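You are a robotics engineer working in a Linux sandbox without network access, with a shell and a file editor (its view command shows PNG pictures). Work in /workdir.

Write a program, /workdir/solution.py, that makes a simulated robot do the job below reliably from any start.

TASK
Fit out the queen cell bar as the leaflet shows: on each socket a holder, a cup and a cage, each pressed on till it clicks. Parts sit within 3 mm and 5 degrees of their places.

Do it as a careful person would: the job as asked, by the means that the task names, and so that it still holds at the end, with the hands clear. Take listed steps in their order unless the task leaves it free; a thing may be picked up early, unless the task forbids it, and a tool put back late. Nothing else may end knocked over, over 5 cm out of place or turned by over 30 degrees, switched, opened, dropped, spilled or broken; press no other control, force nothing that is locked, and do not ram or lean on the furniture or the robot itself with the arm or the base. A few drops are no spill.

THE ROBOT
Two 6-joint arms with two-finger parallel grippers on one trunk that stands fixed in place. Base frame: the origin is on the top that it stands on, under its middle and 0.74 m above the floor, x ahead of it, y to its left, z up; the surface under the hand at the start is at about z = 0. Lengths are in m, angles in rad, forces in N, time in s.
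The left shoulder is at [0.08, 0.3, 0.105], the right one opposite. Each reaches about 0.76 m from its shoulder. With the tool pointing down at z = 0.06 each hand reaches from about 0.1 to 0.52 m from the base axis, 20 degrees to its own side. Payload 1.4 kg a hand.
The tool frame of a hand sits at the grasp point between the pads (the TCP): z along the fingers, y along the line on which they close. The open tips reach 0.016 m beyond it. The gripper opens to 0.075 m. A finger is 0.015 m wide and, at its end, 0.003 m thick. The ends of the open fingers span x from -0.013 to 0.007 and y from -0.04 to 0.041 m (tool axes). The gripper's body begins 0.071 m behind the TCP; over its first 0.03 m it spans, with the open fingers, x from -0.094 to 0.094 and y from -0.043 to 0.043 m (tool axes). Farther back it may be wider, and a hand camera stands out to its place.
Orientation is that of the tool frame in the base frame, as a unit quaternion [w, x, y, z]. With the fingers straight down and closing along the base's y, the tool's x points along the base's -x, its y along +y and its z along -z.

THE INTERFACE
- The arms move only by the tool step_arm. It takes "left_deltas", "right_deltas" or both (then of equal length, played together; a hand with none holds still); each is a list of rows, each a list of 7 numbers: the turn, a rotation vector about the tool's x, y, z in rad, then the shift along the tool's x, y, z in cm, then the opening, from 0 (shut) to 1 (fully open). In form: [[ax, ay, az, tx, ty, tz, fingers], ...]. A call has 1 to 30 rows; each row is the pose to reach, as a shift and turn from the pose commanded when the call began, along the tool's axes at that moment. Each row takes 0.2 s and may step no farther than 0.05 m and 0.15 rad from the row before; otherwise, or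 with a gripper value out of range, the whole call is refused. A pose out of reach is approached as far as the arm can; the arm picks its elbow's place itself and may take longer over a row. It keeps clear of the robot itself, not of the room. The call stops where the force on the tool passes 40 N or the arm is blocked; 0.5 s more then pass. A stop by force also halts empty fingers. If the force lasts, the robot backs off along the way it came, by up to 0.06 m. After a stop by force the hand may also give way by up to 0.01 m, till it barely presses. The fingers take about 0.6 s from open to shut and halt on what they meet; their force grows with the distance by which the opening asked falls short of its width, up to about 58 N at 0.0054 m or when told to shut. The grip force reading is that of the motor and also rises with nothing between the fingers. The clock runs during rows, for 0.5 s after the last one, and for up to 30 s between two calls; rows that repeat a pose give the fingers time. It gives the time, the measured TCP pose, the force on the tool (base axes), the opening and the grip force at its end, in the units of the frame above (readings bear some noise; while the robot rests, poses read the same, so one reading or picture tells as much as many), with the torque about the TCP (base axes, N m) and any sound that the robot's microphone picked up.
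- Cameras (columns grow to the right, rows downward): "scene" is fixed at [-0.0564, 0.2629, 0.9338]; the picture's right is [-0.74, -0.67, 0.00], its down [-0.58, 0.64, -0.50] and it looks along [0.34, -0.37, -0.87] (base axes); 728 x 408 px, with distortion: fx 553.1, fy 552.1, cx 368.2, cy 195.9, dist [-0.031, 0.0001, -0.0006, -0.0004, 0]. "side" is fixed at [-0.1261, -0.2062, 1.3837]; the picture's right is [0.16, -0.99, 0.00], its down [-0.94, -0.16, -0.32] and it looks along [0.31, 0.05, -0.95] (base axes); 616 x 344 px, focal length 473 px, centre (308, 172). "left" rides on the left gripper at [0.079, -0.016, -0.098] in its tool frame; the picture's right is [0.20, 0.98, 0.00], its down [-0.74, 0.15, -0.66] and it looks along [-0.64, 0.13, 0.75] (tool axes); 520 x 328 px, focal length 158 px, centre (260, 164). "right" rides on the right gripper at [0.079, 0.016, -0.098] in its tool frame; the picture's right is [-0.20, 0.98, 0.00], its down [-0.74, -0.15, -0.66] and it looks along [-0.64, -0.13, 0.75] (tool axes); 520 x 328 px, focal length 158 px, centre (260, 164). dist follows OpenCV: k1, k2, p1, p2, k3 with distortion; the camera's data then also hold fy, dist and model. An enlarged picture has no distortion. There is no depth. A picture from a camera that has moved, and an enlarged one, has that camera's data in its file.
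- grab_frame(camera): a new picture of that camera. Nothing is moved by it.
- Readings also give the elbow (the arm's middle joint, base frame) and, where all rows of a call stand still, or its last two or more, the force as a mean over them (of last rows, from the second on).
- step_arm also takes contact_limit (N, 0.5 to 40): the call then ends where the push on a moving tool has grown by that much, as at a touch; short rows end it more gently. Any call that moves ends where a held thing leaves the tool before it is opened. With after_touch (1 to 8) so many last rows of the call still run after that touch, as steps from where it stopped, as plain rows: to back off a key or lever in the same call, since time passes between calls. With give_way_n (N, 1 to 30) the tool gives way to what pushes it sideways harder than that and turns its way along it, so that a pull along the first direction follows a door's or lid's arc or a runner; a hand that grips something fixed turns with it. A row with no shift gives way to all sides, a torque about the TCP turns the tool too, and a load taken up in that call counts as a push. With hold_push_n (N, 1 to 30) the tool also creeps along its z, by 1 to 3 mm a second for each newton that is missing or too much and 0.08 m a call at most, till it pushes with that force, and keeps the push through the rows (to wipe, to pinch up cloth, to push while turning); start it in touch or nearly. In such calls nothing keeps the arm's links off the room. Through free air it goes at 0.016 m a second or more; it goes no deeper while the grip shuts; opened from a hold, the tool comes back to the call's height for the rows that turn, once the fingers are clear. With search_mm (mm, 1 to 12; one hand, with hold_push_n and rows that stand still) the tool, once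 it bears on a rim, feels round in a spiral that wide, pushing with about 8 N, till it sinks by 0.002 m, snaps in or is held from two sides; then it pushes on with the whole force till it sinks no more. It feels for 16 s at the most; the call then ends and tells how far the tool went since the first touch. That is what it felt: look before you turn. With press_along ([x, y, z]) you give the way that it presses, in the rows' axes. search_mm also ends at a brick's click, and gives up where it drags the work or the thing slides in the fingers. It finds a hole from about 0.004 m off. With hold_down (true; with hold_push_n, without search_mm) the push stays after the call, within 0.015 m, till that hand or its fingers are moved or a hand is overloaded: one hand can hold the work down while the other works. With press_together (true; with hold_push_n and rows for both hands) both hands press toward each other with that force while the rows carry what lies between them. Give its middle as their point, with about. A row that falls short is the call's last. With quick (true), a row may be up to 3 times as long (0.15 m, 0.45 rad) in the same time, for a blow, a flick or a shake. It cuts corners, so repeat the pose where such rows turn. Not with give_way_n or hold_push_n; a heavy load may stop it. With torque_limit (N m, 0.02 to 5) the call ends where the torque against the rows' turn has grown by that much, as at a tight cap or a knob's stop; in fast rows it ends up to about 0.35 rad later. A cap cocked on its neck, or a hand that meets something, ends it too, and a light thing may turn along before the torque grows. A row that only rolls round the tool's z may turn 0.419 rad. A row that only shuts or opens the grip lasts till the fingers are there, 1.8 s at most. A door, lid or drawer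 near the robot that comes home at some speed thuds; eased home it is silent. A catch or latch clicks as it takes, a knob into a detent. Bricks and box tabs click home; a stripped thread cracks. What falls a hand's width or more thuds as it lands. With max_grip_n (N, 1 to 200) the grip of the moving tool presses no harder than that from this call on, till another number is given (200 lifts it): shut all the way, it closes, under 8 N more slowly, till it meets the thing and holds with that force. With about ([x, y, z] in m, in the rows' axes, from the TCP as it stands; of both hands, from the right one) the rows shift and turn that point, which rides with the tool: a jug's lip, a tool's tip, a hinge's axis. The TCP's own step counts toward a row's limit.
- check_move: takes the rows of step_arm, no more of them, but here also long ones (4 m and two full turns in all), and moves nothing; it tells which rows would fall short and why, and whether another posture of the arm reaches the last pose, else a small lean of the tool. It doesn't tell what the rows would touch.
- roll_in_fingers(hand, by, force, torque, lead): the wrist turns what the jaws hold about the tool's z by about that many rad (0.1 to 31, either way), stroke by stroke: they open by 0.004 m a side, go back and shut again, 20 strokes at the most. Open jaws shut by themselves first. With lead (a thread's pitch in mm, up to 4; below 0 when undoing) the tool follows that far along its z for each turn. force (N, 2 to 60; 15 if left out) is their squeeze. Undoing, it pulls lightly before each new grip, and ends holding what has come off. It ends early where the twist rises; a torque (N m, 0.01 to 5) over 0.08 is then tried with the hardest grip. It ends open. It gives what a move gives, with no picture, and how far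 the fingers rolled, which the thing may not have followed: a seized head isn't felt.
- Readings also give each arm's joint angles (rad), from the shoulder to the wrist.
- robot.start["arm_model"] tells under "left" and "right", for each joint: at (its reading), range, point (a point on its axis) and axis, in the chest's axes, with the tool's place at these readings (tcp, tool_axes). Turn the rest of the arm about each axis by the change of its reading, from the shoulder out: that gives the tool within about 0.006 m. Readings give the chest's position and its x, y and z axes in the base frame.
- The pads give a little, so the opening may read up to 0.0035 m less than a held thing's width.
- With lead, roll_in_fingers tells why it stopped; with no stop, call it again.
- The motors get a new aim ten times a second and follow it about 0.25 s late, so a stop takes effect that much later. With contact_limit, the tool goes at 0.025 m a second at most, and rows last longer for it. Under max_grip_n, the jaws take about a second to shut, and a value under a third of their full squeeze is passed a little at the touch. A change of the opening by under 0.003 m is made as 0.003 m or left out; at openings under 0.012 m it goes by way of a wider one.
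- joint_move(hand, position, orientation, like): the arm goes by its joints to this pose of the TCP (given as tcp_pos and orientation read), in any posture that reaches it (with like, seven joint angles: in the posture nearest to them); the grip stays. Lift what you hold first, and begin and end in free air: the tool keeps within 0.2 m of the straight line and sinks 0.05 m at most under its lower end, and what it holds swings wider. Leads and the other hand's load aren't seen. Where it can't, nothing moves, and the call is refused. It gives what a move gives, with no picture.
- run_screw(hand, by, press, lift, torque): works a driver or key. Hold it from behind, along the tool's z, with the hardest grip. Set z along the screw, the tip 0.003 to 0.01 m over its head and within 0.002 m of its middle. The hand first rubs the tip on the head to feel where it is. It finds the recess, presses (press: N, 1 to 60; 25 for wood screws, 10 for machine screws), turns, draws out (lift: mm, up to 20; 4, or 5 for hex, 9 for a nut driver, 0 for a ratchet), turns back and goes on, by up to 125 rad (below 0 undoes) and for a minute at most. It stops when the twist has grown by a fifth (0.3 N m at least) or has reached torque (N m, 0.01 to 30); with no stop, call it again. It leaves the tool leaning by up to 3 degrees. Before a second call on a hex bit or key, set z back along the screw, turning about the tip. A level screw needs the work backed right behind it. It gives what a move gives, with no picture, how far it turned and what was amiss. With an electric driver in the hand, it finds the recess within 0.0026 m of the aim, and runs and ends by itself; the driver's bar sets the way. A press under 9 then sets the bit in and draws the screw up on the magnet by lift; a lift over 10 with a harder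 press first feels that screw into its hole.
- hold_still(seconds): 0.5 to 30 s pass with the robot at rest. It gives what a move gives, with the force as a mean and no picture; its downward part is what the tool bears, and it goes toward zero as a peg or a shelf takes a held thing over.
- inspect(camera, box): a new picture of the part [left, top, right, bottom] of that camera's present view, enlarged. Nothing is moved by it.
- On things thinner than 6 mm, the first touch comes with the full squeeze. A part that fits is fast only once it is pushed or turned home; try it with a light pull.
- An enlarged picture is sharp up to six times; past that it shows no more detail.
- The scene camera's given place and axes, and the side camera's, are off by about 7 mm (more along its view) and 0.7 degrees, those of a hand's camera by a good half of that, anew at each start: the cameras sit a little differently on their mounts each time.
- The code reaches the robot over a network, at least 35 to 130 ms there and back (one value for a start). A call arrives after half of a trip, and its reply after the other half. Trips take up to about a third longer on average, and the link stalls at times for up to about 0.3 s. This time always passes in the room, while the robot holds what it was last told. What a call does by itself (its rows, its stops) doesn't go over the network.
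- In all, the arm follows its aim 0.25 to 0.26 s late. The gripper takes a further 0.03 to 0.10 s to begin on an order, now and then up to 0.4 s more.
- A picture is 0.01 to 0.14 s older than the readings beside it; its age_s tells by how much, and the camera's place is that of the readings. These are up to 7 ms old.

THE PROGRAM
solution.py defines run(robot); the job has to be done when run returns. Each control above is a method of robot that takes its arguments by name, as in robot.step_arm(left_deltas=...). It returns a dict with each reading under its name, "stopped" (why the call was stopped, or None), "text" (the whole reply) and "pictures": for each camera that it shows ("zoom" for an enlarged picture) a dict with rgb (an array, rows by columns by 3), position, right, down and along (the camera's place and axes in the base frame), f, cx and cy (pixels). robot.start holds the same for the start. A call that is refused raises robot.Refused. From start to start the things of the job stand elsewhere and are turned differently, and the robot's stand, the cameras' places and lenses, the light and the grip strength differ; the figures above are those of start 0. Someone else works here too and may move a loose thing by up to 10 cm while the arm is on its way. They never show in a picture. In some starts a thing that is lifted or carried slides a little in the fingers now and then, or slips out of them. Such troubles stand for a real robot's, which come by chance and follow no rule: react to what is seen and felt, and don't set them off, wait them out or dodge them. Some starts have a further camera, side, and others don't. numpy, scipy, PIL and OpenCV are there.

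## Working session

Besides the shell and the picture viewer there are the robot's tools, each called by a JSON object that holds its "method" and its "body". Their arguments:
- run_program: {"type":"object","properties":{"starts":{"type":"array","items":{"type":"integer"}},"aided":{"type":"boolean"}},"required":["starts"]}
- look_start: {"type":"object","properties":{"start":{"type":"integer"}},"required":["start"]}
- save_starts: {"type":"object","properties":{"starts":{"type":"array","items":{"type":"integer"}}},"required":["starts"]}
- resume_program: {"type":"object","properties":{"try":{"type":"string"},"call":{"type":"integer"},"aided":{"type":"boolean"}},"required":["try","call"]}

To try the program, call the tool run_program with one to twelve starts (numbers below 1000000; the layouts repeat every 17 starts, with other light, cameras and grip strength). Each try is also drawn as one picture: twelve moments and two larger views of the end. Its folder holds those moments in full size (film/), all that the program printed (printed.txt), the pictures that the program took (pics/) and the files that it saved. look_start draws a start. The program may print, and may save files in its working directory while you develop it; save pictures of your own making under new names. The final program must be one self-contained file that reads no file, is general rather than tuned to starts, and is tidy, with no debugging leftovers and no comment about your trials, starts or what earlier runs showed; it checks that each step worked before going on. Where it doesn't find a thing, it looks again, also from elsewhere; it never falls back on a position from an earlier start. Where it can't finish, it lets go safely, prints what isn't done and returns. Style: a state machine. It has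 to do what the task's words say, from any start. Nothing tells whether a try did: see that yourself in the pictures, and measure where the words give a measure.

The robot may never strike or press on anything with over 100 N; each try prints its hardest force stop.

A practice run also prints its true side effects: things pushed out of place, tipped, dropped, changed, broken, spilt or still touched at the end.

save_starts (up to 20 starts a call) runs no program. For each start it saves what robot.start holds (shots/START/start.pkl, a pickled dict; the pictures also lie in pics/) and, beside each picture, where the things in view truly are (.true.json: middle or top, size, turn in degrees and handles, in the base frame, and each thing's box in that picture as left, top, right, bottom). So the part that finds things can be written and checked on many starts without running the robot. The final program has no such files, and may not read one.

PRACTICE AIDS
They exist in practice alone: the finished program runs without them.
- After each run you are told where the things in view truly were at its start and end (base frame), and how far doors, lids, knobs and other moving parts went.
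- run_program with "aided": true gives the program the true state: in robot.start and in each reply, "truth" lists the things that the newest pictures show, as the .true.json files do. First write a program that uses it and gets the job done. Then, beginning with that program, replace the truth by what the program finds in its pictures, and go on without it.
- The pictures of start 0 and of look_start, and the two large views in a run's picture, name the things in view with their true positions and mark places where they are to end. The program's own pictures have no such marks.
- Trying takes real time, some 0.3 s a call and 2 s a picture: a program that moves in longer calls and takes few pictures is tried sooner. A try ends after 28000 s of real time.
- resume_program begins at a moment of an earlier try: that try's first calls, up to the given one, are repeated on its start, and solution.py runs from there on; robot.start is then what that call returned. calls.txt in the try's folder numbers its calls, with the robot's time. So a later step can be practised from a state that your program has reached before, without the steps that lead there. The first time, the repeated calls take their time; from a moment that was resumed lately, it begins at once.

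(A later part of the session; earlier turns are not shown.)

```bash
cd /workdir; cat src/b_vision.py; cat dev/trace.py
```

```text
# ---------------------------------------------------------------- pictures

class View:
    """A white-balanced picture of a hand camera, with the state of the arm that took it."""

    def __init__(self, picture, white, chain, q, lag, gap):
        self.pixels, self.white = picture["rgb"], white
        self.f, self.centre = float(picture["f"]), np.array([picture["cx"], picture["cy"]]) - 0.5
        self.size = np.array(self.pixels.shape[1::-1])
        self.chain, self.q, self.lag, self.gap = chain, q, lag, gap
        self.layers = {}
        self.update()

    def update(self):
        self.tcp, self.tool = self.chain.pose(self.q, self.lag)
        place, axes = self.chain.mount()
        self.place, self.axes = self.tcp + self.tool @ place, self.tool @ axes

    def around(self, point, margin=0.055):
        """The part of this view that lies within margin (m) of a point."""
        uv, depth = self.project(point)
        pad = 1.3 * margin * self.f / depth
        low = np.clip(uv - pad, 0, self.size - 8).astype(int)
        high = np.clip(uv + pad, low + 8, self.size).astype(int)
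        part = copy.copy(self)
        part.pixels, part.layers = self.pixels[low[1]:high[1], low[0]:high[0]], {}
        part.centre, part.size = self.centre - low, high - low
        return part

    def project(self, points):
        local = (points - self.place) @ self.axes
        depth = np.maximum(local[..., 2], 1e-4)
        return local[..., :2] / depth[..., None] * self.f + self.centre, depth

    def rays(self, uv):
        xy = (np.asarray(uv, float) - self.centre) / self.f
        return np.concatenate([xy, np.ones_like(xy[..., :1])], -1) @ self.axes.T

    def on_plane(self, uv, z):
        ray = self.rays(uv)
        return self.place + ray * ((z - self.place[2]) / np.minimum(ray[..., 2:], -1e-6))

    def inside(self, uv, margin=2):
        return np.all((uv > margin) & (uv < self.size - 1 - margin), axis=-1)

    def hidden_by_hand(self, points, margin=0.0007):
        """Which points the gripper covers, or has just beside them in the picture."""
        eye, local = self.tool.T @ (self.place - self.tcp), (points - self.tcp) @ self.tool
        rays = unit(local - eye)
        reach = (np.arange(0.007 + margin - 1e-5, -0.05, -0.0015) - eye[0]) / np.minimum(rays[:, :1], -1e-3)
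        return in_fingers(eye + rays[:, None] * reach[..., None], self.gap, margin).any(1)

    def layer(self, name):
        if name not in self.layers:
            if name == "rgb":
                image = cv2.GaussianBlur(self.pixels.astype(np.float32), (0, 0), 0.8) / self.white
            else:
                image = LAYERS[name](self.layer("rgb"))
            self.layers[name] = image.astype(np.float32)
        return self.layers[name]

    def sample(self, image, uv, outside=0):
        uv = uv.astype(np.float32)
        flat = uv.reshape(len(uv), -1, 2)
        values = cv2.remap(image, flat[..., 0], flat[..., 1], cv2.INTER_LINEAR, borderValue=outside)
        return values.reshape(uv.shape[:-1] + image.shape[2:])


def chroma(rgb):
    """Log red/green and log blue/green: what colour is left once the light is taken out."""
    logs = np.log(rgb + 1.0)
    return logs[..., 0] - logs[..., 1], logs[..., 2] - logs[..., 1]


def ramp(value, zero, one):
    return np.clip((value - zero) / (one - zero), 0, 1)


def is_table(rgb):
    return ramp(chroma(rgb)[0], -0.05, -0.11)


def is_cup(rgb):
    u, v = chroma(rgb)
    return ramp(u, 0.19, 0.29) * ramp(u + 0.9 * v, 0.07, 0.13)


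def is_cage(rgb):
    u, v = chroma(rgb)
    return ramp(v, -0.28, -0.38) * ramp(u, -0.06, -0.02)


def is_cream(rgb):
    u, v = chroma(rgb)
    return (ramp(u, -0.07, -0.02) * ramp(u, 0.17, 0.12) * ramp(v, -0.38, -0.3)
            * np.maximum(ramp(v, -0.03, -0.07) * ramp(rgb[..., 1], 95, 125), ramp(rgb[..., 1], 225, 245)))


def is_wood(rgb):
    u, v = chroma(rgb)
    return ramp(u, 0.08, 0.14) * ramp(v, -0.36, -0.3) * ramp(rgb[..., 1], 200, 170) * (1 - is_cup(rgb))


def not_grey(rgb):
    u, v = chroma(rgb)
    return 80 * ramp(np.hypot(u, v), 0.03, 0.2) + 0.7 * np.clip(rgb[..., 1], 60, 190)


LAYERS = {
    "table": is_table, "cup": is_cup, "cage": is_cage, "holder": is_cream, "wood": is_wood,
    "red": lambda rgb: 0.6 * (rgb[..., 0] - rgb[..., 1]) + 120 * chroma(rgb)[0],
    "cream": lambda rgb: 1.2 * rgb[..., 0] - 0.5 * rgb[..., 2],
    "orange": lambda rgb: rgb[..., 0] - rgb[..., 2],
    "bright": lambda rgb: 0.6 * rgb[..., 0] + 0.4 * rgb[..., 1],
    "dark grey": lambda rgb: -not_grey(rgb),
}


# ---------------------------------------------------------------- shapes
# A shape's edges(eye) gives, in its own frame, points on the edges that are seen from eye,
# the direction of the edge at each, and the way across it in which the shape's layer falls.

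class Round:
    """A thing that is round about its axis, which points upward when it is fitted (mm).

    seat is the height of its middle over the table when it is fitted. rings are the edges that show
    within its outline when an end faces up: (end, height, radius, 1 if brighter inside, whole or near half).
    """

    def __init__(self, name, layer, contrast, profile, bore, seat, rings=()):
        self.name, self.layer, self.contrast, self.rings = name, layer, contrast, rings
        self.profile = np.array(profile) / 1000      # (height over the middle, radius)
        self.bore, self.seat = bore / 1000, seat / 1000
        self.length, self.radius = np.ptp(self.profile[:, 0]), self.profile[:, 1].max()

    def lowest(self, axis):
        """How far the part reaches below its middle."""
        rise = axis[..., 2:]
        return (np.sqrt(np.maximum(1 - rise ** 2, 0)) * self.profile[:, 1] - rise * self.profile[:, 0]).max(-1)

    def in_outline(self, local, eye):
        """Which lines of sight through these points (own frame) meet the part."""
        ray = local - eye
        flat = np.maximum((ray[:, :2] ** 2).sum(1), 1e-12)
        rise = np.where(np.abs(ray[:, 2]) < 1e-9, 1e-9, ray[:, 2])
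        nearest = -(ray[:, :2] @ eye[:2]) / flat
        hit = np.zeros(len(local), bool)
        for (h0, r0), (h1, r1) in zip(self.profile, self.profile[1:]):
            ends = (h0 - eye[2]) / rise, (h1 - eye[2]) / rise
            for t in (np.clip(nearest, np.minimum(*ends), np.maximum(*ends)), *ends):
                p = eye + ray * t[:, None]
                hit |= np.hypot(p[:, 0], p[:, 1]) < np.interp(p[:, 2], [h0, h1], [r0, r1])
        return hit

    def edges(self, eye, up):
        ring = heading(np.arange(0, 2 * np.pi, np.pi / 28))
        around = np.cross(UP, ring)
        rows = []
        for height, radius in self.profile:
            rim = ring * radius + UP * height
            across = unit(np.cross(around, rim - eye))
            rows += [np.hstack([rim, around, across]), np.hstack([rim, around, -across])]
        bearing, distance = np.arctan2(eye[1], eye[0]), np.hypot(eye[0], eye[1])
        for (h0, r0), (h1, r1) in zip(self.profile, self.profile[1:]):
            if r0 == r1 and distance > r0:
                heights = np.linspace(h0 + 0.0008, h1 - 0.0008, int(np.sqrt((h1 - h0) * 12000)))
                for sign in (1, -1):
                    out = heading(bearing + sign * np.arccos(r0 / distance))
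                    rows.append([np.r_[out * r0 + UP * h, UP, out] for h in heights])
        rows = np.vstack(rows)
        rows = rows[~self.in_outline(rows[:, :3] + rows[:, 6:] * 0.00008, eye)
                    & self.in_outline(rows[:, :3] - rows[:, 6:] * 0.0003, eye)]
        rings = [row for row in self.rings if row[0] * up[2] > 0.8 and row[0] * eye[2] > 0.3 * distance]
        if rings and self is CUP:     # a standing cup's side mirrors the table
            rows = rows[:0]
        for _, height, radius, sign, whole in rings:
            rim = np.hstack([(ring * radius + UP * height) / 1000, around, ring * sign])
            rows = np.vstack([rows, rim[whole | (ring @ eye > 0.3 * distance)]])
        return rows


class Kind(Round):
    """A kind of part, and how it is handled (mm, degrees, N).

    attitudes: the tilts at which it can rest on the table, each with a factor for its likelihood.
    tips: height of the fingertips over the table when it stands, and when it lies.
    offsets: how far from its middle a lying one may be taken.
    least_tilt, most_lean: limits of the tool's tilt, and of its own lean, when it is stood up.
    entry: how far over its seat it meets what it goes onto.
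    """

    def __init__(self, *shape, attitudes, tips, offsets, least_tilt, most_lean, entry, squeeze):
        super().__init__(*shape)
        self.attitudes = [(np.radians(tilt), favour) for tilt, favour in attitudes.items()]
        self.tips, self.offsets, self.entry = np.array(tips) / 1000, np.array(offsets) / 1000, entry / 1000
        self.least_tilt, self.most_lean, self.squeeze = np.radians(least_tilt), np.radians(most_lean), squeeze


STUD = Round("stud", "bright", 25, [(-3.75, 8.15), (2.9, 8.15), (3.75, 7.4)], 0.0, 30.25)
HOLDER = Kind("holder", "cream", 30, [(-8, 11.75), (2.8, 11.75), (2.801, 9.2), (7, 9.2), (8, 8.3)], 6.1, 35.0,
              [(1, 8, 6.5, -1, True), (1, 7.3, 9.0, 1, False), (1, 2.8, 9.2, -1, False), (1, 2.8, 11.75, 1, False),
               (-1, -8, 8.8, -1, True), (-1, -8, 11.75, 1, False)],
              attitudes={0: 1.4, 180: 1.1, 90: 1.0, 122: 1.0},
              tips=(2.2, 3.0), offsets=(2,), least_tilt=-38, most_lean=15, entry=7.0, squeeze=45)
CUP = Kind("cup", "red", 40, [(-7.2, 4.85), (-6.2, 5.9), (7.2, 5.9)], 4.5, 45.0,
           [(1, 7.2, 4.6, -1, True), (1, 7.2, 5.9, 1, True), (-1, -6.4, 5.7, 1, True)],
           attitudes={0: 1.05, 180: 0.95, 90: 1.0},
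           tips=(7.5, 0.7), offsets=(3.5,), least_tilt=-38, most_lean=15, entry=5.2, squeeze=25)
CAGE = Kind("cage", "orange", 50, [(-33, 11.45), (31.5, 11.45), (33, 9.5)], 9.7, 70.8,
            attitudes={0: 1.0, 90: 1.0},
            tips=(48.0, 4.5), offsets=(8, 22, -22), least_tilt=-52, most_lean=5, entry=5.2, squeeze=35)
KINDS = (HOLDER, CUP, CAGE)


class Bar:
    """The pale wood that shows between the dark socket plates.

    Its frame has x along the bar and its origin on the wood under the given socket.
    """

    name, layer, contrast = "bar", "bright", 55
    PITCH, HALF_LENGTH, HALF_WIDTH, PLATE = 0.056, 0.168, 0.0118, 0.015
    TOP, PLATE_HEIGHT = 0.024, 0.0024
    CRADLE = np.array([0.2, 0.03])       # half its length and width
    SOCKETS = (np.arange(5) - 2) * PITCH

    def __init__(self, socket=2):
        self.origin = self.SOCKETS[socket]

    def edges(self, eye, up):
        rows, width = [], np.linspace(-0.01, 0.01, 12)
        for sign in (-1, 1):
            for x in self.SOCKETS + sign * self.PLATE - self.origin:
                z = self.PLATE_HEIGHT if (x - eye[0]) * sign > 0 else 0.0
                rows += [(x, y, z, 0, 1, 0, -sign, 0, 0) for y in width]
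            for gap in (np.arange(6) - 2.5) * self.PITCH - self.origin:
                rows += [(gap + x, sign * self.HALF_WIDTH, 0, 1, 0, 0, 0, sign, 0) for x in width]
            rows += [(sign * self.HALF_LENGTH - self.origin, y, 0, 0, 1, 0, sign, 0, 0) for y in width]
        return np.array(rows, float)


class Fingers:
    """The outer outline of the fingers at one opening (tool frame)."""

    name, layer, contrast = "fingers", "dark grey", 40

    def __init__(self, gap):
        self.gap = gap

    def edges(self, eye, up):
        rows = []
        for sign in (-1, 1):
            for z in np.arange(0.014, -0.028, -0.0015):
                flare = 0.17 if z > -0.0103 else 0.4
                rows.append((0.0065, sign * (self.gap / 2 + finger_thickness(z)), z, 0, sign * flare, -1, 0, sign, 0))
            rows += [(0.0065, sign * (self.gap / 2 + y), 0.0162, 0, 1, 0, 0, 0, 1)
                     for y in np.linspace(0.0008, 0.002, 8)]
        return np.array(rows, float)


# ---------------------------------------------------------------- fitting a shape to its edges

def visible_edges(view, shape, centre, axes, blockers=()):
    """Edge points that show in a view: in the room, in the picture, and their normals there."""
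    rows = shape.edges(axes.T @ (view.place - centre), axes[2])
    points, along, across = centre + rows[:, :3] @ axes.T, rows[:, 3:6] @ axes.T, rows[:, 6:] @ axes.T
    uv, depth = view.project(points)
    keep = view.inside(uv) & (depth > 0.02)
    if keep.any() and not isinstance(shape, Fingers):
        keep[keep] = ~view.hidden_by_hand(points[keep])
    for part in blockers:
        frame, sight = frame_of(part.axis), points - view.place
        near = np.linalg.norm(np.cross(unit(sight), part.centre - view.place), axis=1) < part.kind.length + 0.005
        for shift in (-0.0008, 0.0008) if (keep & near).any() else ():
            keep &= ~part.kind.in_outline((points + across * shift - part.centre) @ frame,
                                          (view.place - part.centre) @ frame)
    points, along, across, uv = points[keep], along[keep], across[keep], uv[keep]
    normals = unit(view.project(points + along * 1e-4)[0] - uv)[:, ::-1] * [1, -1]
    normals *= np.sign(((view.project(points + across * 1e-4)[0] - uv) * normals).sum(1))[:, None]
    return points, uv, normals


def edge_image(view, shape, axes, scale):
    """The layer that a shape's edges show in; a cage's mesh is filled in."""
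    if shape is not CAGE:
        return view.layer("cream" if shape is CUP and is_standing(axes[:, 2]) else shape.layer)
    size = 2 * int(0.0019 * scale + 0.5) + 1
    key = ("filled", size)
    if key not in view.layers:
        disc = cv2.getStructuringElement(cv2.MORPH_ELLIPSE, (size, size))
        view.layers[key] = cv2.morphologyEx(view.layer(shape.layer), cv2.MORPH_CLOSE, disc)
    return view.layers[key]


def best_match(view, shape, poses, reach, blockers=(), frame=np.eye(3)):
    """Try each pose at every shift within reach (m, along the axes of frame).

    Gives (score, centre, axes) of the one with the most contrast across its edges.
    """
    reach = np.broadcast_to(reach, 3)
    scale = view.f / view.project(poses[0][0])[1]
    step = max(0.0005, 1.2 / scale, reach.max() / 10)
    counts = np.rint(reach / step).astype(int)
    grid = np.mgrid[tuple(slice(-n, n + 1) for n in counts)].reshape(3, -1).T
    shifts = grid * step @ frame.T
    seen = np.ascontiguousarray((shifts @ view.axes).T, np.float32)
    cost = 0.05 * ((grid / np.maximum(counts, 1)) ** 2).sum(1)
    image = cv2.GaussianBlur(edge_image(view, shape, poses[0][1], scale), (0, 0), 0.3 * step * scale) / shape.contrast
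    best = (-1.0, *poses[0])
    for centre, axes in poses:
        points, _, normals = visible_edges(view, shape, centre, axes, blockers)
        if len(points) < 12:
            continue
        few = np.linspace(0, len(points) - 1, min(len(points), 90)).astype(int)
        x, y, z = ((points[few] - view.place) @ view.axes).T.astype(np.float32)[..., None] + seen[:, None]
        zoom = view.f / np.maximum(z, 0.01)
        u, v = x * zoom + float(view.centre[0]), y * zoom + float(view.centre[1])
        du, dv = (normals[few] * max(scale * step, 1.5)).T.astype(np.float32)[..., None]
        inner, outer = (cv2.remap(image, u + k * du, v + k * dv, cv2.INTER_LINEAR, borderValue=np.nan) for k in (-1, 1))
        scores = np.nansum(np.tanh(inner - outer), 0) / (len(few) + 7) - cost
        k = scores.argmax()
        if scores[k] > best[0]:
            best = (float(scores[k]), centre + shifts[k], axes)
    return best


def edge_offsets(view, image, uv, normals, reach):
    """How far along each normal the image falls most steeply, and by how much it falls there."""
    steps = np.arange(-np.ceil(reach) - 4, np.ceil(reach) + 4.1, 0.5)
    lines = uv[:, None] + normals[:, None] * steps[None, :, None]
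    sideways = normals[:, None, ::-1] * [1, -1]
    profiles = sum(view.sample(image, np.clip(lines + sideways * k, 0, view.size - 1)) for k in (-1, 0, 1)) / 3
    fall = -ndimage.gaussian_filter1d(profiles, 1.6, axis=1, order=1, mode="nearest") * 8
    peaks = (fall[:, 1:-1] >= fall[:, :-2]) & (fall[:, 1:-1] > fall[:, 2:]) & (np.abs(steps[1:-1]) <= reach)
    merit = np.where(peaks, np.sqrt(np.maximum(fall[:, 1:-1], 0)) * np.exp(-(steps[1:-1] / reach) ** 2), 0)
    k, i = merit.argmax(1) + 1, np.arange(len(uv))
    a, b, c = fall[i, k - 1], fall[i, k], fall[i, k + 1]
    fraction = np.clip(0.5 * (a - c) / np.minimum(a - 2 * b + c, -1e-6), -1, 1)
    return steps[k] + 0.5 * fraction, np.where(merit.max(1) > 0, b, 0)


def belief(shift, turn, frame=np.eye(3)):
    """Information matrix of a pose from its spreads along and about a frame's axes."""
    info = np.zeros((6, 6))
    info[:3, :3] = frame @ np.diag(np.broadcast_to(shift, 3) ** -2.0) @ frame.T
    info[3:, 3:] = frame @ np.diag(np.broadcast_to(turn, 3) ** -2.0) @ frame.T
    return info


class Fit:
    """A pose refined on the edges in one or more views.

    support is the share of the visible edge points that lie on an edge in the picture.
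    """

    def __init__(self, views, shape, centre, axes, info, blockers=(), expected=None, reach=0.0015):
        expected = centre if expected is None else expected
        self.views, self.shape, self.centre, self.axes = views, shape, centre, axes
        self.support, self.count, self.info = 0.0, 0, info
        for span in (reach, 0.7 * reach, 0.0008, 0.0006, 0.0005):
            terms = [term for term in (self.measure(view, span, blockers) for view in views) if term]
            if not terms:
                self.support = 0.0
                return
            J, miss, weight, tolerance = (np.concatenate(column) for column in zip(*terms))
            moved = np.r_[self.centre - expected, rotvec(self.axes @ axes.T)]
            step = np.zeros(6)
            for loose in (3.0, 1.5, 1.0, 1.0):
                w = weight / (1 + ((miss - J @ step) / (loose * tolerance)) ** 2) ** 2
                self.info = info + (J.T * w) @ J
                step = np.linalg.solve(self.info, (J.T * w) @ miss - info @ moved)
            self.centre, self.axes = self.centre + step[:3], rot(step[3:]) @ self.axes
        self.count = len(miss)
        self.support = float(np.mean((weight > 0) & (np.abs(miss - J @ step) < tolerance)))

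    @property
    def axis(self):
        return self.axes[:, 2]

    def measure(self, view, span, blockers):
        points, uv, normals = visible_edges(view, self.shape, self.centre, self.axes, blockers)
        if len(points) < 10:
            return None
        depth = view.project(points)[1]
        scale = view.f / np.median(depth)
        image = edge_image(view, self.shape, self.axes, scale)
        miss, fall = edge_offsets(view, image, uv, normals, max(2.0, span * scale))
        slant = (normals * (uv - view.centre)).sum(1) / view.f
        by_shift = np.column_stack([normals, -slant]) @ view.axes.T * (view.f / depth)[:, None]
        J = np.hstack([by_shift, np.cross(points - self.centre, by_shift)])
        noise = np.hypot(0.4, 0.00008 * scale)
        weight = (fall > 7) * ramp(fall, 0, 25) * min(1.0, 30 / len(points)) / noise ** 2
        return J, miss, weight, np.full(len(miss), 2.2 * noise)


# ======== dev only
import os, pickle, time, resource, traceback
np.set_printoptions(precision=2, suppress=True, linewidth=220)
DEV = dict(calls=0, truth=None, n=0, offset=np.zeros(3), t0=time.time(), time=0)
def trace(*a): print(*[('%.4f' % x if isinstance(x, float) else x) for x in a], file=open('log.txt', 'a'))
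def dev_call(arm, control, reply, heard):
    DEV['calls'] += 1; DEV['time'] = reply.get('time_s', DEV['time'])
    if reply.get('truth'): DEV['truth'] = reply['truth']; DEV['truth_call'] = DEV['calls']
    if heard or reply.get('stopped'): trace('  *', control, heard, reply.get('stopped'))
def dev_truth(kind, near):
    T = [t for t in DEV['truth'] or [] if t['name'].endswith(kind.name)]
    if not T: return None
    t = min(T, key=lambda t: np.linalg.norm(np.array(t['centre']) - DEV['offset'] - near))
    return np.array(t['centre']), t['tilt']
def dev_tr(kind, near):
    t = dev_truth(kind, near)
    return '' if t is None else 'TRUE-est %s tilt %d' % ((t[0] - DEV['offset'] - near) * 1e3, t[1])
def dev_state(job, state):
    if DEV['calls'] > CAP and state.__name__ == 'choose': job.visits['choose'] = 1000
    trace('[%s] call %d t %.0f cpu %.0f mem %.0f filled %s' % (state.__name__, DEV['calls'], DEV['time'], time.process_time(), resource.getrusage(0).ru_maxrss / 1e3, job.room.filled))
    if state.__name__ in ('choose', 'carry'):
        os.makedirs('ck', exist_ok=True)
        pickle.dump((state.__name__, dev_pack(job), DEV), open('ck/%d.pkl' % DEV['calls'], 'wb'))
def dev_part(p): return p and (p.kind.name, p.centre, p.axis, p.evidence, p.tries)
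def dev_unpart(p):
    q = Part({k.name: k for k in KINDS}[p[0]], *p[1:4]); q.tries = p[4].copy(); return q
def dev_pack(job):
    arms = [{k: (v.__dict__ if k == 'chain' else v) for k, v in a.__dict__.items() if k not in ('robot', 'lens')} for a in job.arms]
    return dict(arms=arms, arm=job.arms.index(job.arm), bar=job.bar and (job.bar.centre, job.bar.axes), free=None if job.free is None else np.packbits(job.free >= 0.5),
                loose=[dev_part(p) for p in job.room.loose], filled=job.room.filled, held=dev_part(job.held), doubts=job.doubts,
                shunned=[(job.arms.index(a), q, b) for a, q, b in job.shunned], searched=job.searched, visits=job.visits)
def dev_unpack(job, d):
    KN = {k.name: k for k in KINDS}
    for a, x in zip(job.arms, d['arms']):
        x = dict(x); a.chain.__dict__.update(x.pop('chain')); a.__dict__.update(x)
    job.arm = job.arms[d['arm']]
    class B: centre, axes = d['bar']
    job.bar = B; job.free = np.unpackbits(d['free']).reshape(Plan.SHAPE).astype(np.float32)
    job.room.loose = [dev_unpart(p) for p in d['loose']]; job.room.filled = d['filled'].copy()
    job.held = d['held'] and dev_unpart(d['held']); job.doubts = d['doubts']
    job.shunned = [(job.arms[i], q, b) for i, q, b in d['shunned']]; job.searched = d['searched']; job.visits = d['visits']
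    job.room.chart(job.free, job.bar)
def dev_view(v): return dict(pixels=cv2.imencode('.png', v.pixels)[1], white=v.white, f=v.f, centre=v.centre, q=v.q, lag=v.lag, gap=v.gap, side='right' if v.chain.given_mount[0][1] > 0 else 'left')
def dev_save(name, job, views):
    pickle.dump((dev_pack(job), [dev_view(v) for v in views]), open('%s%d.pkl' % (name, DEV['calls']), 'wb'))
def dev_survey(job):
    r = job.arm.robot.inspect(camera='scene', box=[0, 0, 728, 408]); DEV['calls'] += 1
    DEV['truth'] = r.get('truth')
    if DEV['truth'] and not DEV['offset'].any():
        for _ in range(2): DEV['offset'] = DEV['offset'] + np.median([dev_truth(p.kind, p.centre)[0] - DEV['offset'] - p.centre for p in job.room.loose], 0) * [1, 1, 0]
    c = job.bar.centre + DEV['offset']
    DEV['bar'] = np.array([np.rint((c[0] - .135) / .05) * .05 + .135, np.rint((c[1] + .23) / .05) * .05 - .23, .024])
    trace('bar', job.bar.centre * 1e3, 'offset', DEV['offset'] * 1e3, 'true', DEV['bar'] * 1e3, Counter(p.kind.name for p in job.room.loose))
    for p in job.room.loose: trace('   ', p.kind.name, p.centre * 1e3, p.axis, 'ev %.2f' % p.evidence, dev_tr(p.kind, p.centre))
def dev_desc(st):
    x = st.R[:, 0]; y = st.R[:, 1]; b = np.cross(UP, y)
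    return '%s p%s b%.0f t%.0f l%.0f g%.0f c%.1f s%s' % (st.arm.side[0], np.rint(st.p * 1e3), np.degrees(np.arctan2(b[1], b[0])) % 360, -np.degrees(np.arcsin(x[2])), np.degrees(np.arcsin(y[2])), st.gap * 1e3, st.cost, st.socket)
def dev_plan(job, part): trace('  PLAN', part.kind.name, part.centre * 1e3, part.axis, dev_desc(job.stance))
def dev_pic(job, tag, view, shape, centre, axes, blockers=(), extra=None):
    DEV['n'] += 1; os.makedirs('dbg', exist_ok=True)
    name = shape and (shape.name if not isinstance(shape, Bar) else int(np.argmin(np.abs(Bar.SOCKETS - shape.origin))))
    d = dev_view(view); d.pop('pixels'); d['call'] = DEV['shot'].get(id(view), DEV['calls'])
    pickle.dump(dict(tag=tag, view=d, shape=name, centre=centre, axes=axes, blockers=[dev_part(b) for b in blockers], extra=extra, truth=DEV['truth'], offset=DEV['offset']), open('dbg/%04d.pkl' % DEV['n'], 'wb'))
    cv2.imwrite('dbg/%04d.png' % DEV['n'], view.pixels[:, :, ::-1])
    return '#%d' % DEV['n']
DEV['shot'] = {}
def dev_fit(job, tag, view, fit, blockers=()):
    n = dev_pic(job, tag, view, fit.shape, fit.centre, fit.axes, blockers)
    if tag == 'site': return trace('  site', n, 'sup %.2f n %d' % (fit.support, fit.count), fit.centre * 1e3, np.degrees(rotvec(fit.axes @ job.room.bar_axes.T)))
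    c, a = view.tool.T @ (fit.centre - view.tcp), view.tool.T @ fit.axis
    trace('  ' + tag, n, 'sup %.2f n %d' % (fit.support, fit.count), fit.centre * 1e3, 'tool', c * 1e3, 'gamma %.1f side %.1f' % (np.degrees(np.arctan2(a[0], -a[2])), np.degrees(a[1])), 'gap %.1f' % (view.gap * 1e3), dev_tr(fit.shape, fit.centre))
def dev_seen(job, view, part, seen):
    p = seen or part
    n = dev_pic(job, 'seen' if seen else 'UNSEEN', view, p.kind, p.centre, frame_of(p.axis), extra=dev_part(part))
    face = DEV_H
    trace('  seen' if seen else '  UNSEEN', n, p.centre * 1e3, 'moved', (p.centre - part.centre) * 1e3, 'turned %.0f' % np.degrees(angle_between(p.axis, part.axis)), 'ev %.2f was %.2f' % (p.evidence, part.evidence), 'face', np.array(face), dev_tr(p.kind, p.centre))
def dev_miss(job, tag, miss, kind=None):
    kind = kind or job.held.kind
    seat = DEV['bar'] + job.room.bar_axes[:, 0].round() * Bar.SOCKETS[job.stance.socket] + UP * (kind.seat - Bar.TOP)
    t = dev_truth(kind, seat - DEV['offset'])
    est = ''
    if job.held:
        h = job.held.in_room(*job.arm.pose()); est = 'centre %s tilt %.1f' % ((h.centre - job.seat(kind) - UP * kind.length / 2) * 1e3, np.degrees(angle_between(h.axis, job.site[1][:, 2])))
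    trace('  >' + tag, kind.name, 'miss', miss * 1e3, est, 'cam', job.arm.pose()[1][:2, 0], '' if t is None else 'TRUE %s tilt %d' % ((t[0] - seat) * 1e3, t[1]))
def dev_look(job, tag):
    if not LOOK: return
    site = job.site; m = job.off_seat()
    job.measure_site(0.002)
    dev_miss(job, tag + ' by readings %s' % (m * 1e3), job.off_seat())
    job.site = site
LOOK = True
ERRORS = {}
CAP = 4200
def dev_error(job):
    return np.array(ERRORS.get(job.visits['align'], (0, 0, 0))) / 1e3
RESUME = None
def run(robot):
    if RESUME:
        robot.start = pickle.load(open(os.path.dirname(RESUME) + '/../start.pkl', 'rb'))
    else:
        pickle.dump(robot.start, open('start.pkl', 'wb'))
    job = Job(robot)
    try:
        if RESUME:
            name, d, dev = pickle.load(open(RESUME, 'rb')); DEV.update(dev); dev_unpack(job, d)
            job.survey = getattr(job, name)
        job.work()
    except Exception:
        trace(traceback.format_exc()); raise
    trace('END', job.room.filled, dict(job.visits), 'calls', DEV['calls'], 'real %.0f' % (time.time() - DEV['t0']))
    print('END', job.room.filled, dict(job.visits))
```

```bash
cd /workdir; cat src/a_geometry.py; cat dev/brief.sh dev/pics.py
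```

```text
import copy
from collections import Counter
from functools import cached_property

import cv2
import numpy as np
from scipy import ndimage
from scipy.spatial.transform import Rotation

UP = np.array([0.0, 0.0, 1.0])
TOOL_DOWN = np.diag([-1.0, 1.0, -1.0])
RANDOM = np.random.default_rng(1)


# ---------------------------------------------------------------- geometry

def unit(v):
    v = np.asarray(v, float)
    return v / (np.linalg.norm(v, axis=-1, keepdims=True) + 1e-12)


def skew(v):
    return np.array([[0, -v[2], v[1]], [v[2], 0, -v[0]], [-v[1], v[0], 0]], float)


def rot(v):
    """Rotation matrix of a rotation vector."""
    return cv2.Rodrigues(np.asarray(v, float))[0]


def rotvec(R):
    return Rotation.from_matrix(R).as_rotvec()


def heading(angle):
    return np.stack([np.cos(angle), np.sin(angle), 0.0 * angle], -1)


def wrapped(angle):
    return (angle + np.pi) % (2 * np.pi) - np.pi


def angle_between(a, b):
    return float(np.arccos(np.clip(np.dot(unit(a), unit(b)), -1, 1)))


def turn_onto(a, b):
    """The shortest rotation that takes direction a to direction b."""
    return rot(unit(np.cross(a, b)) * angle_between(a, b))


def is_standing(axis):
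    return np.abs(axis[..., 2]) > 0.8


def frame_of(axis):
    """Axes (columns) with z along axis, and x as nearly upward as it can be."""
    x = UP if abs(axis[2]) < 0.95 else np.array([1.0, 0.0, 0.0])
    x = unit(x - axis * (x @ axis))
    return np.column_stack([x, np.cross(axis, x), axis])


def spun(angle, axis):
    """Rotations by an array of angles about axis 0 (x), 1 (y) or 2 (z)."""
    angle = np.asarray(angle, float)
    R = np.zeros(angle.shape + (3, 3))
    i, j = (axis + 1) % 3, (axis + 2) % 3
    R[..., axis, axis] = 1
    R[..., i, i] = R[..., j, j] = np.cos(angle)
    R[..., j, i] = np.sin(angle)
    R[..., i, j] = -R[..., j, i]
    return R


def applied(R, v):
    return (R @ np.asarray(v)[..., None])[..., 0]


def tool_axes(bearing, tilt):
    """A downward tool whose camera lies toward bearing; a positive tilt lowers the camera."""
    return spun(np.asarray(bearing) - np.pi, 2) @ spun(-np.asarray(tilt), 1) @ TOOL_DOWN


class Chain:
    """One arm's kinematics, and the model of where it truly is at given readings.

    The arm turns about the vertical, pitches at shoulder, elbow and wrist, then leans and rolls
    the tool. Its links are complex numbers (outward + i * upward) in the plane of the arm.
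    Joint angles and poses may come as stacks.
    """

    JOINTS = [0, 1, 3, 4, 5, 6]
    GIVE = np.radians([0.0, 0.06, 0.1, 0.35, 0.45, 0.0])     # rad per N m of gravity load
    PLAY = np.radians([0.09, 0.04, 0.04, 0.08, 0.08, 0.06])  # half the backlash
    # Errors: joint offsets, shift of the base, turn of the camera about the fingertips, give.
    SPREAD = np.r_[0.015, 0.03, 0.04, 0.04, 0.04, 0.04, [0.012] * 3, [0.007] * 3,
                   1e-6, 0.0007, 0.001, 0.003, 0.003, 1e-6]

    def __init__(self, model, chest, picture):
        at, axes = np.array(model["at"])[self.JOINTS], np.array(model["axis"])[self.JOINTS]
        points, tcp = np.array(model["point"])[self.JOINTS] + chest, np.array(model["tcp"]) + chest
        self.low, self.high = np.array(model["range"])[self.JOINTS].T
        self.low[2] = 0.45                   # the elbow stays bent
        self.base = points[0] * [1, 1, 0]
        self.sign = np.sign(axes[0, 2])      # the left arm is the right one's mirror image
        wrist = points[5] + axes[5] * (axes[5] @ (points[4] - points[5]))
        corners = np.vstack([points[1:4], wrist]) - self.base
        corners = corners @ heading(self.sign * at[0]) + 1j * corners[:, 2]
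        self.shoulder, self.links = corners[0], np.diff(corners) * np.exp(1j * np.cumsum(at[1:4]))
        self.offset = np.zeros(3)
        tool = self.frames(at)[1]
        self.offset = tool.T @ (tcp - wrist)
        self.errors = np.zeros(len(self.SPREAD))
        place, camera = camera_of(picture)
        self.given_mount = (tool.T @ (place - tcp), tool.T @ camera)
        self.mount_shift = np.zeros(3)

    def frames(self, q):
        """TCP, tool axes, and the place and axis of each joint."""
        pitches = np.cumsum(q[..., 1:4], -1)
        corners = self.shoulder + np.cumsum(self.links * np.exp(-1j * pitches), -1)
        corners = np.concatenate([0 * corners[..., :1], 0 * corners[..., :1] + self.shoulder,
                                  corners, corners[..., 2:]], -1)
        places = self.base + heading(self.sign * q[..., :1]) * corners.real[..., None] + UP * corners.imag[..., None]
        pitched = spun(self.sign * q[..., 0], 2) @ spun(pitches[..., 2] - np.pi, 1)
        R = pitched @ spun(self.sign * (np.pi / 2 - q[..., 4]), 0) @ spun(-self.sign * q[..., 5], 2) @ TOOL_DOWN
        across = pitched[..., 1]
        axes = np.stack([0 * across + self.sign * UP, across, across, across,
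                         -self.sign * pitched[..., 0], self.sign * R[..., 2]], -2)
        return places[..., 5, :] + R @ self.offset, R, places, axes

    def solve(self, p, R):
        """Joint angles that give a pose; NaN where it is too far."""
        wrist = p - R @ self.offset - self.base
        turn = np.arctan2(wrist[..., 1], wrist[..., 0])
        M = spun(-turn, 2) @ R @ TOOL_DOWN
        pitch = np.arctan2(M[..., 0, 2], M[..., 2, 2]) + np.pi
        upper, fore, hand = self.links
        span = (np.hypot(wrist[..., 0], wrist[..., 1]) + 1j * wrist[..., 2]
                - self.shoulder - hand * np.exp(-1j * pitch))
        cosine = (np.abs(span) ** 2 - abs(upper) ** 2 - abs(fore) ** 2) / (2 * abs(upper * fore))
        elbow = np.arccos(np.where(np.abs(cosine) <= 1, cosine, np.nan)) + np.angle(fore / upper)
        shoulder = np.angle((upper + fore * np.exp(-1j * elbow)) * np.conj(span))
        return np.stack([self.sign * turn, shoulder, elbow, wrapped(pitch - shoulder - elbow),
                         np.pi / 2 + self.sign * np.arcsin(np.clip(M[..., 1, 2], -1, 1)),
                         -self.sign * np.arctan2(M[..., 1, 0], M[..., 1, 1])], -1)

    def slack(self, q):
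        """How far the nearest joint is from its stop; -1 for a pose out of reach."""
        return np.nan_to_num(np.minimum(q - self.low, self.high - q).min(-1), nan=-1.0)

    def jacobian(self, q, point):
        """Motion and turn of a point of the room, carried by the tool, for each joint."""
        _, _, places, axes = self.frames(q + self.bias(q))
        return np.vstack([np.cross(axes, point - self.errors[6:9] - places).T, axes.T])

    def gravity_load(self, q):
        _, R, P, axes = self.frames(q)
        masses = [(1, 1.4, (P[..., 1, :] + P[..., 2, :]) / 2), (2, 1.0, (P[..., 2, :] + P[..., 3, :]) / 2),
                  (3, 0.8, P[..., 4, :]), (5, 0.7, P[..., 5, :] + 0.075 * R[..., 2])]
        load = np.zeros(q.shape)
        for last, mass, centre in masses:
            arm = centre[..., None, :] - P
            load -= 9.8 * mass * (np.arange(6) <= last) * (axes[..., 0] * arm[..., 1] - axes[..., 1] * arm[..., 0])
        return load

    def bias(self, q, lag=0.0):
        """True joint angles less the readings; lag is the way each joint last moved."""
        return self.errors[:6] + (self.GIVE + self.errors[12:]) * self.gravity_load(q) - self.PLAY * lag

    def true_frames(self, q, lag=0.0):
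        p, R, places, axes = self.frames(q + self.bias(q, lag))
        return p + self.errors[6:9], R, places + self.errors[6:9], axes

    def pose(self, q, lag=0.0):
        return self.true_frames(q, lag)[:2]

    def readings_for(self, p, R):
        """The readings at which the tool truly has this pose."""
        true = self.solve(p - self.errors[6:9], R)
        return true - self.bias(true - self.errors[:6])

    def mount(self):
        """The camera's place and axes in the tool frame."""
        turn = rot(self.errors[9:12])
        return TIP + turn @ (self.given_mount[0] + self.mount_shift - TIP), turn @ self.given_mount[1]

    def readings_of(self, picture, near):
        """The joint readings behind a picture's camera data, which has more digits."""
        place, axes = camera_of(picture)
        R = axes @ self.given_mount[1].T
        q = self.solve(place - R @ self.given_mount[0], R)
        return q if np.abs(q - near).max() < 0.02 else near


def camera_of(picture):
    axes = np.column_stack([picture["right"], picture["down"], picture["along"]])
    return np.array(picture["position"], float), Rotation.from_matrix(axes).as_matrix()


# The gripper, in the tool frame. The pads meet in the plane y = 0.
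TIP = np.array([0.007, 0.0, 0.016])


def finger_back(z):
    return np.interp(z, [-0.064, -0.053, -0.026, 0.0165], [-0.097, -0.07, -0.046, -0.005])


def finger_thickness(z):
    return np.interp(z, [-0.064, -0.036, -0.0103, 0.015], [0.025, 0.018, 0.00765, 0.00326])


def in_fingers(points, gap, margin):
    """Which points (tool frame) lie in the fingers or in the body behind them."""
    x, y, z = points[..., 0], np.abs(points[..., 1]), points[..., 2]
    finger = ((z < 0.0165 + margin) & (x > finger_back(z) - 1.4 * margin) & (y > gap / 2 - margin)
              & (y < gap / 2 + finger_thickness(z) + margin))
    return (x < 0.007 + margin) & (z > -0.2) & (finger | ((z < -0.06) & (y < 0.05)))
#!/bin/bash
# brief.sh log from to : compact view
sed -n "${2:-1},${3:-99999}p" $1 | grep -v '^  site\|^\[approach\|^\[choose\|^\[grasp\|^\[carry\|^    ' | sed 's/ cpu .*//; s/  */ /g; s/\[ /[/g; s/ \]/]/g' | cut -c1-${4:-170}
from common import *
def load_pic(run,n):
    d=pickle.load(open(f'{run}/dbg/{n:04d}.pkl','rb'));px=cv2.imread(f'{run}/dbg/{n:04d}.png')[:,:,::-1].copy()
    if run not in CH:
        f=sorted(glob.glob(run+'/ck/*.pkl'))[0];st=pickle.load(open(f,'rb'))[1];CH[run]={}
        for a in st['arms']:
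            c=object.__new__(Chain);c.__dict__.update(a['chain']);CH[run][a['side']]=c
    v=d['view'];view=View(dict(rgb=px,f=v['f'],cx=v['centre'][0]+.5,cy=v['centre'][1]+.5),v['white'],CH[run][v['side']],v['q'],v['lag'],v['gap'])
    d['shape']=Bar(d['shape']) if isinstance(d['shape'],int) else KN.get(d['shape'],STUD)
    d['blockers']=[Part(KN.get(b[0],STUD),*b[1:4]) for b in d['blockers']]
    return view,d
CH={}
def R_(r):
    a,b=r.split('_');return '/workdir/runs/%03d_start%s'%(int(a),b)
if __name__=='__main__':
    ims=[];run=None;raw='-r' in sys.argv;cols=3
    for a in sys.argv[1:]:
        if a=='-r': continue
        if a[0]=='c': cols=int(a[1:]);continue
        if '_' in a: run=R_(a);continue
        v,d=load_pic(run,int(a))
        im=bgr(v) if raw else draw(v,[(d['shape'],d['centre'],d['axes'],d['blockers'])])
        cv2.putText(im,'%s %s'%(a,d['tag']),(5,15),0,.5,(0,255,255),1);ims.append(im)
    mont(ims,'/workdir/v/a.png',cols,1)
```

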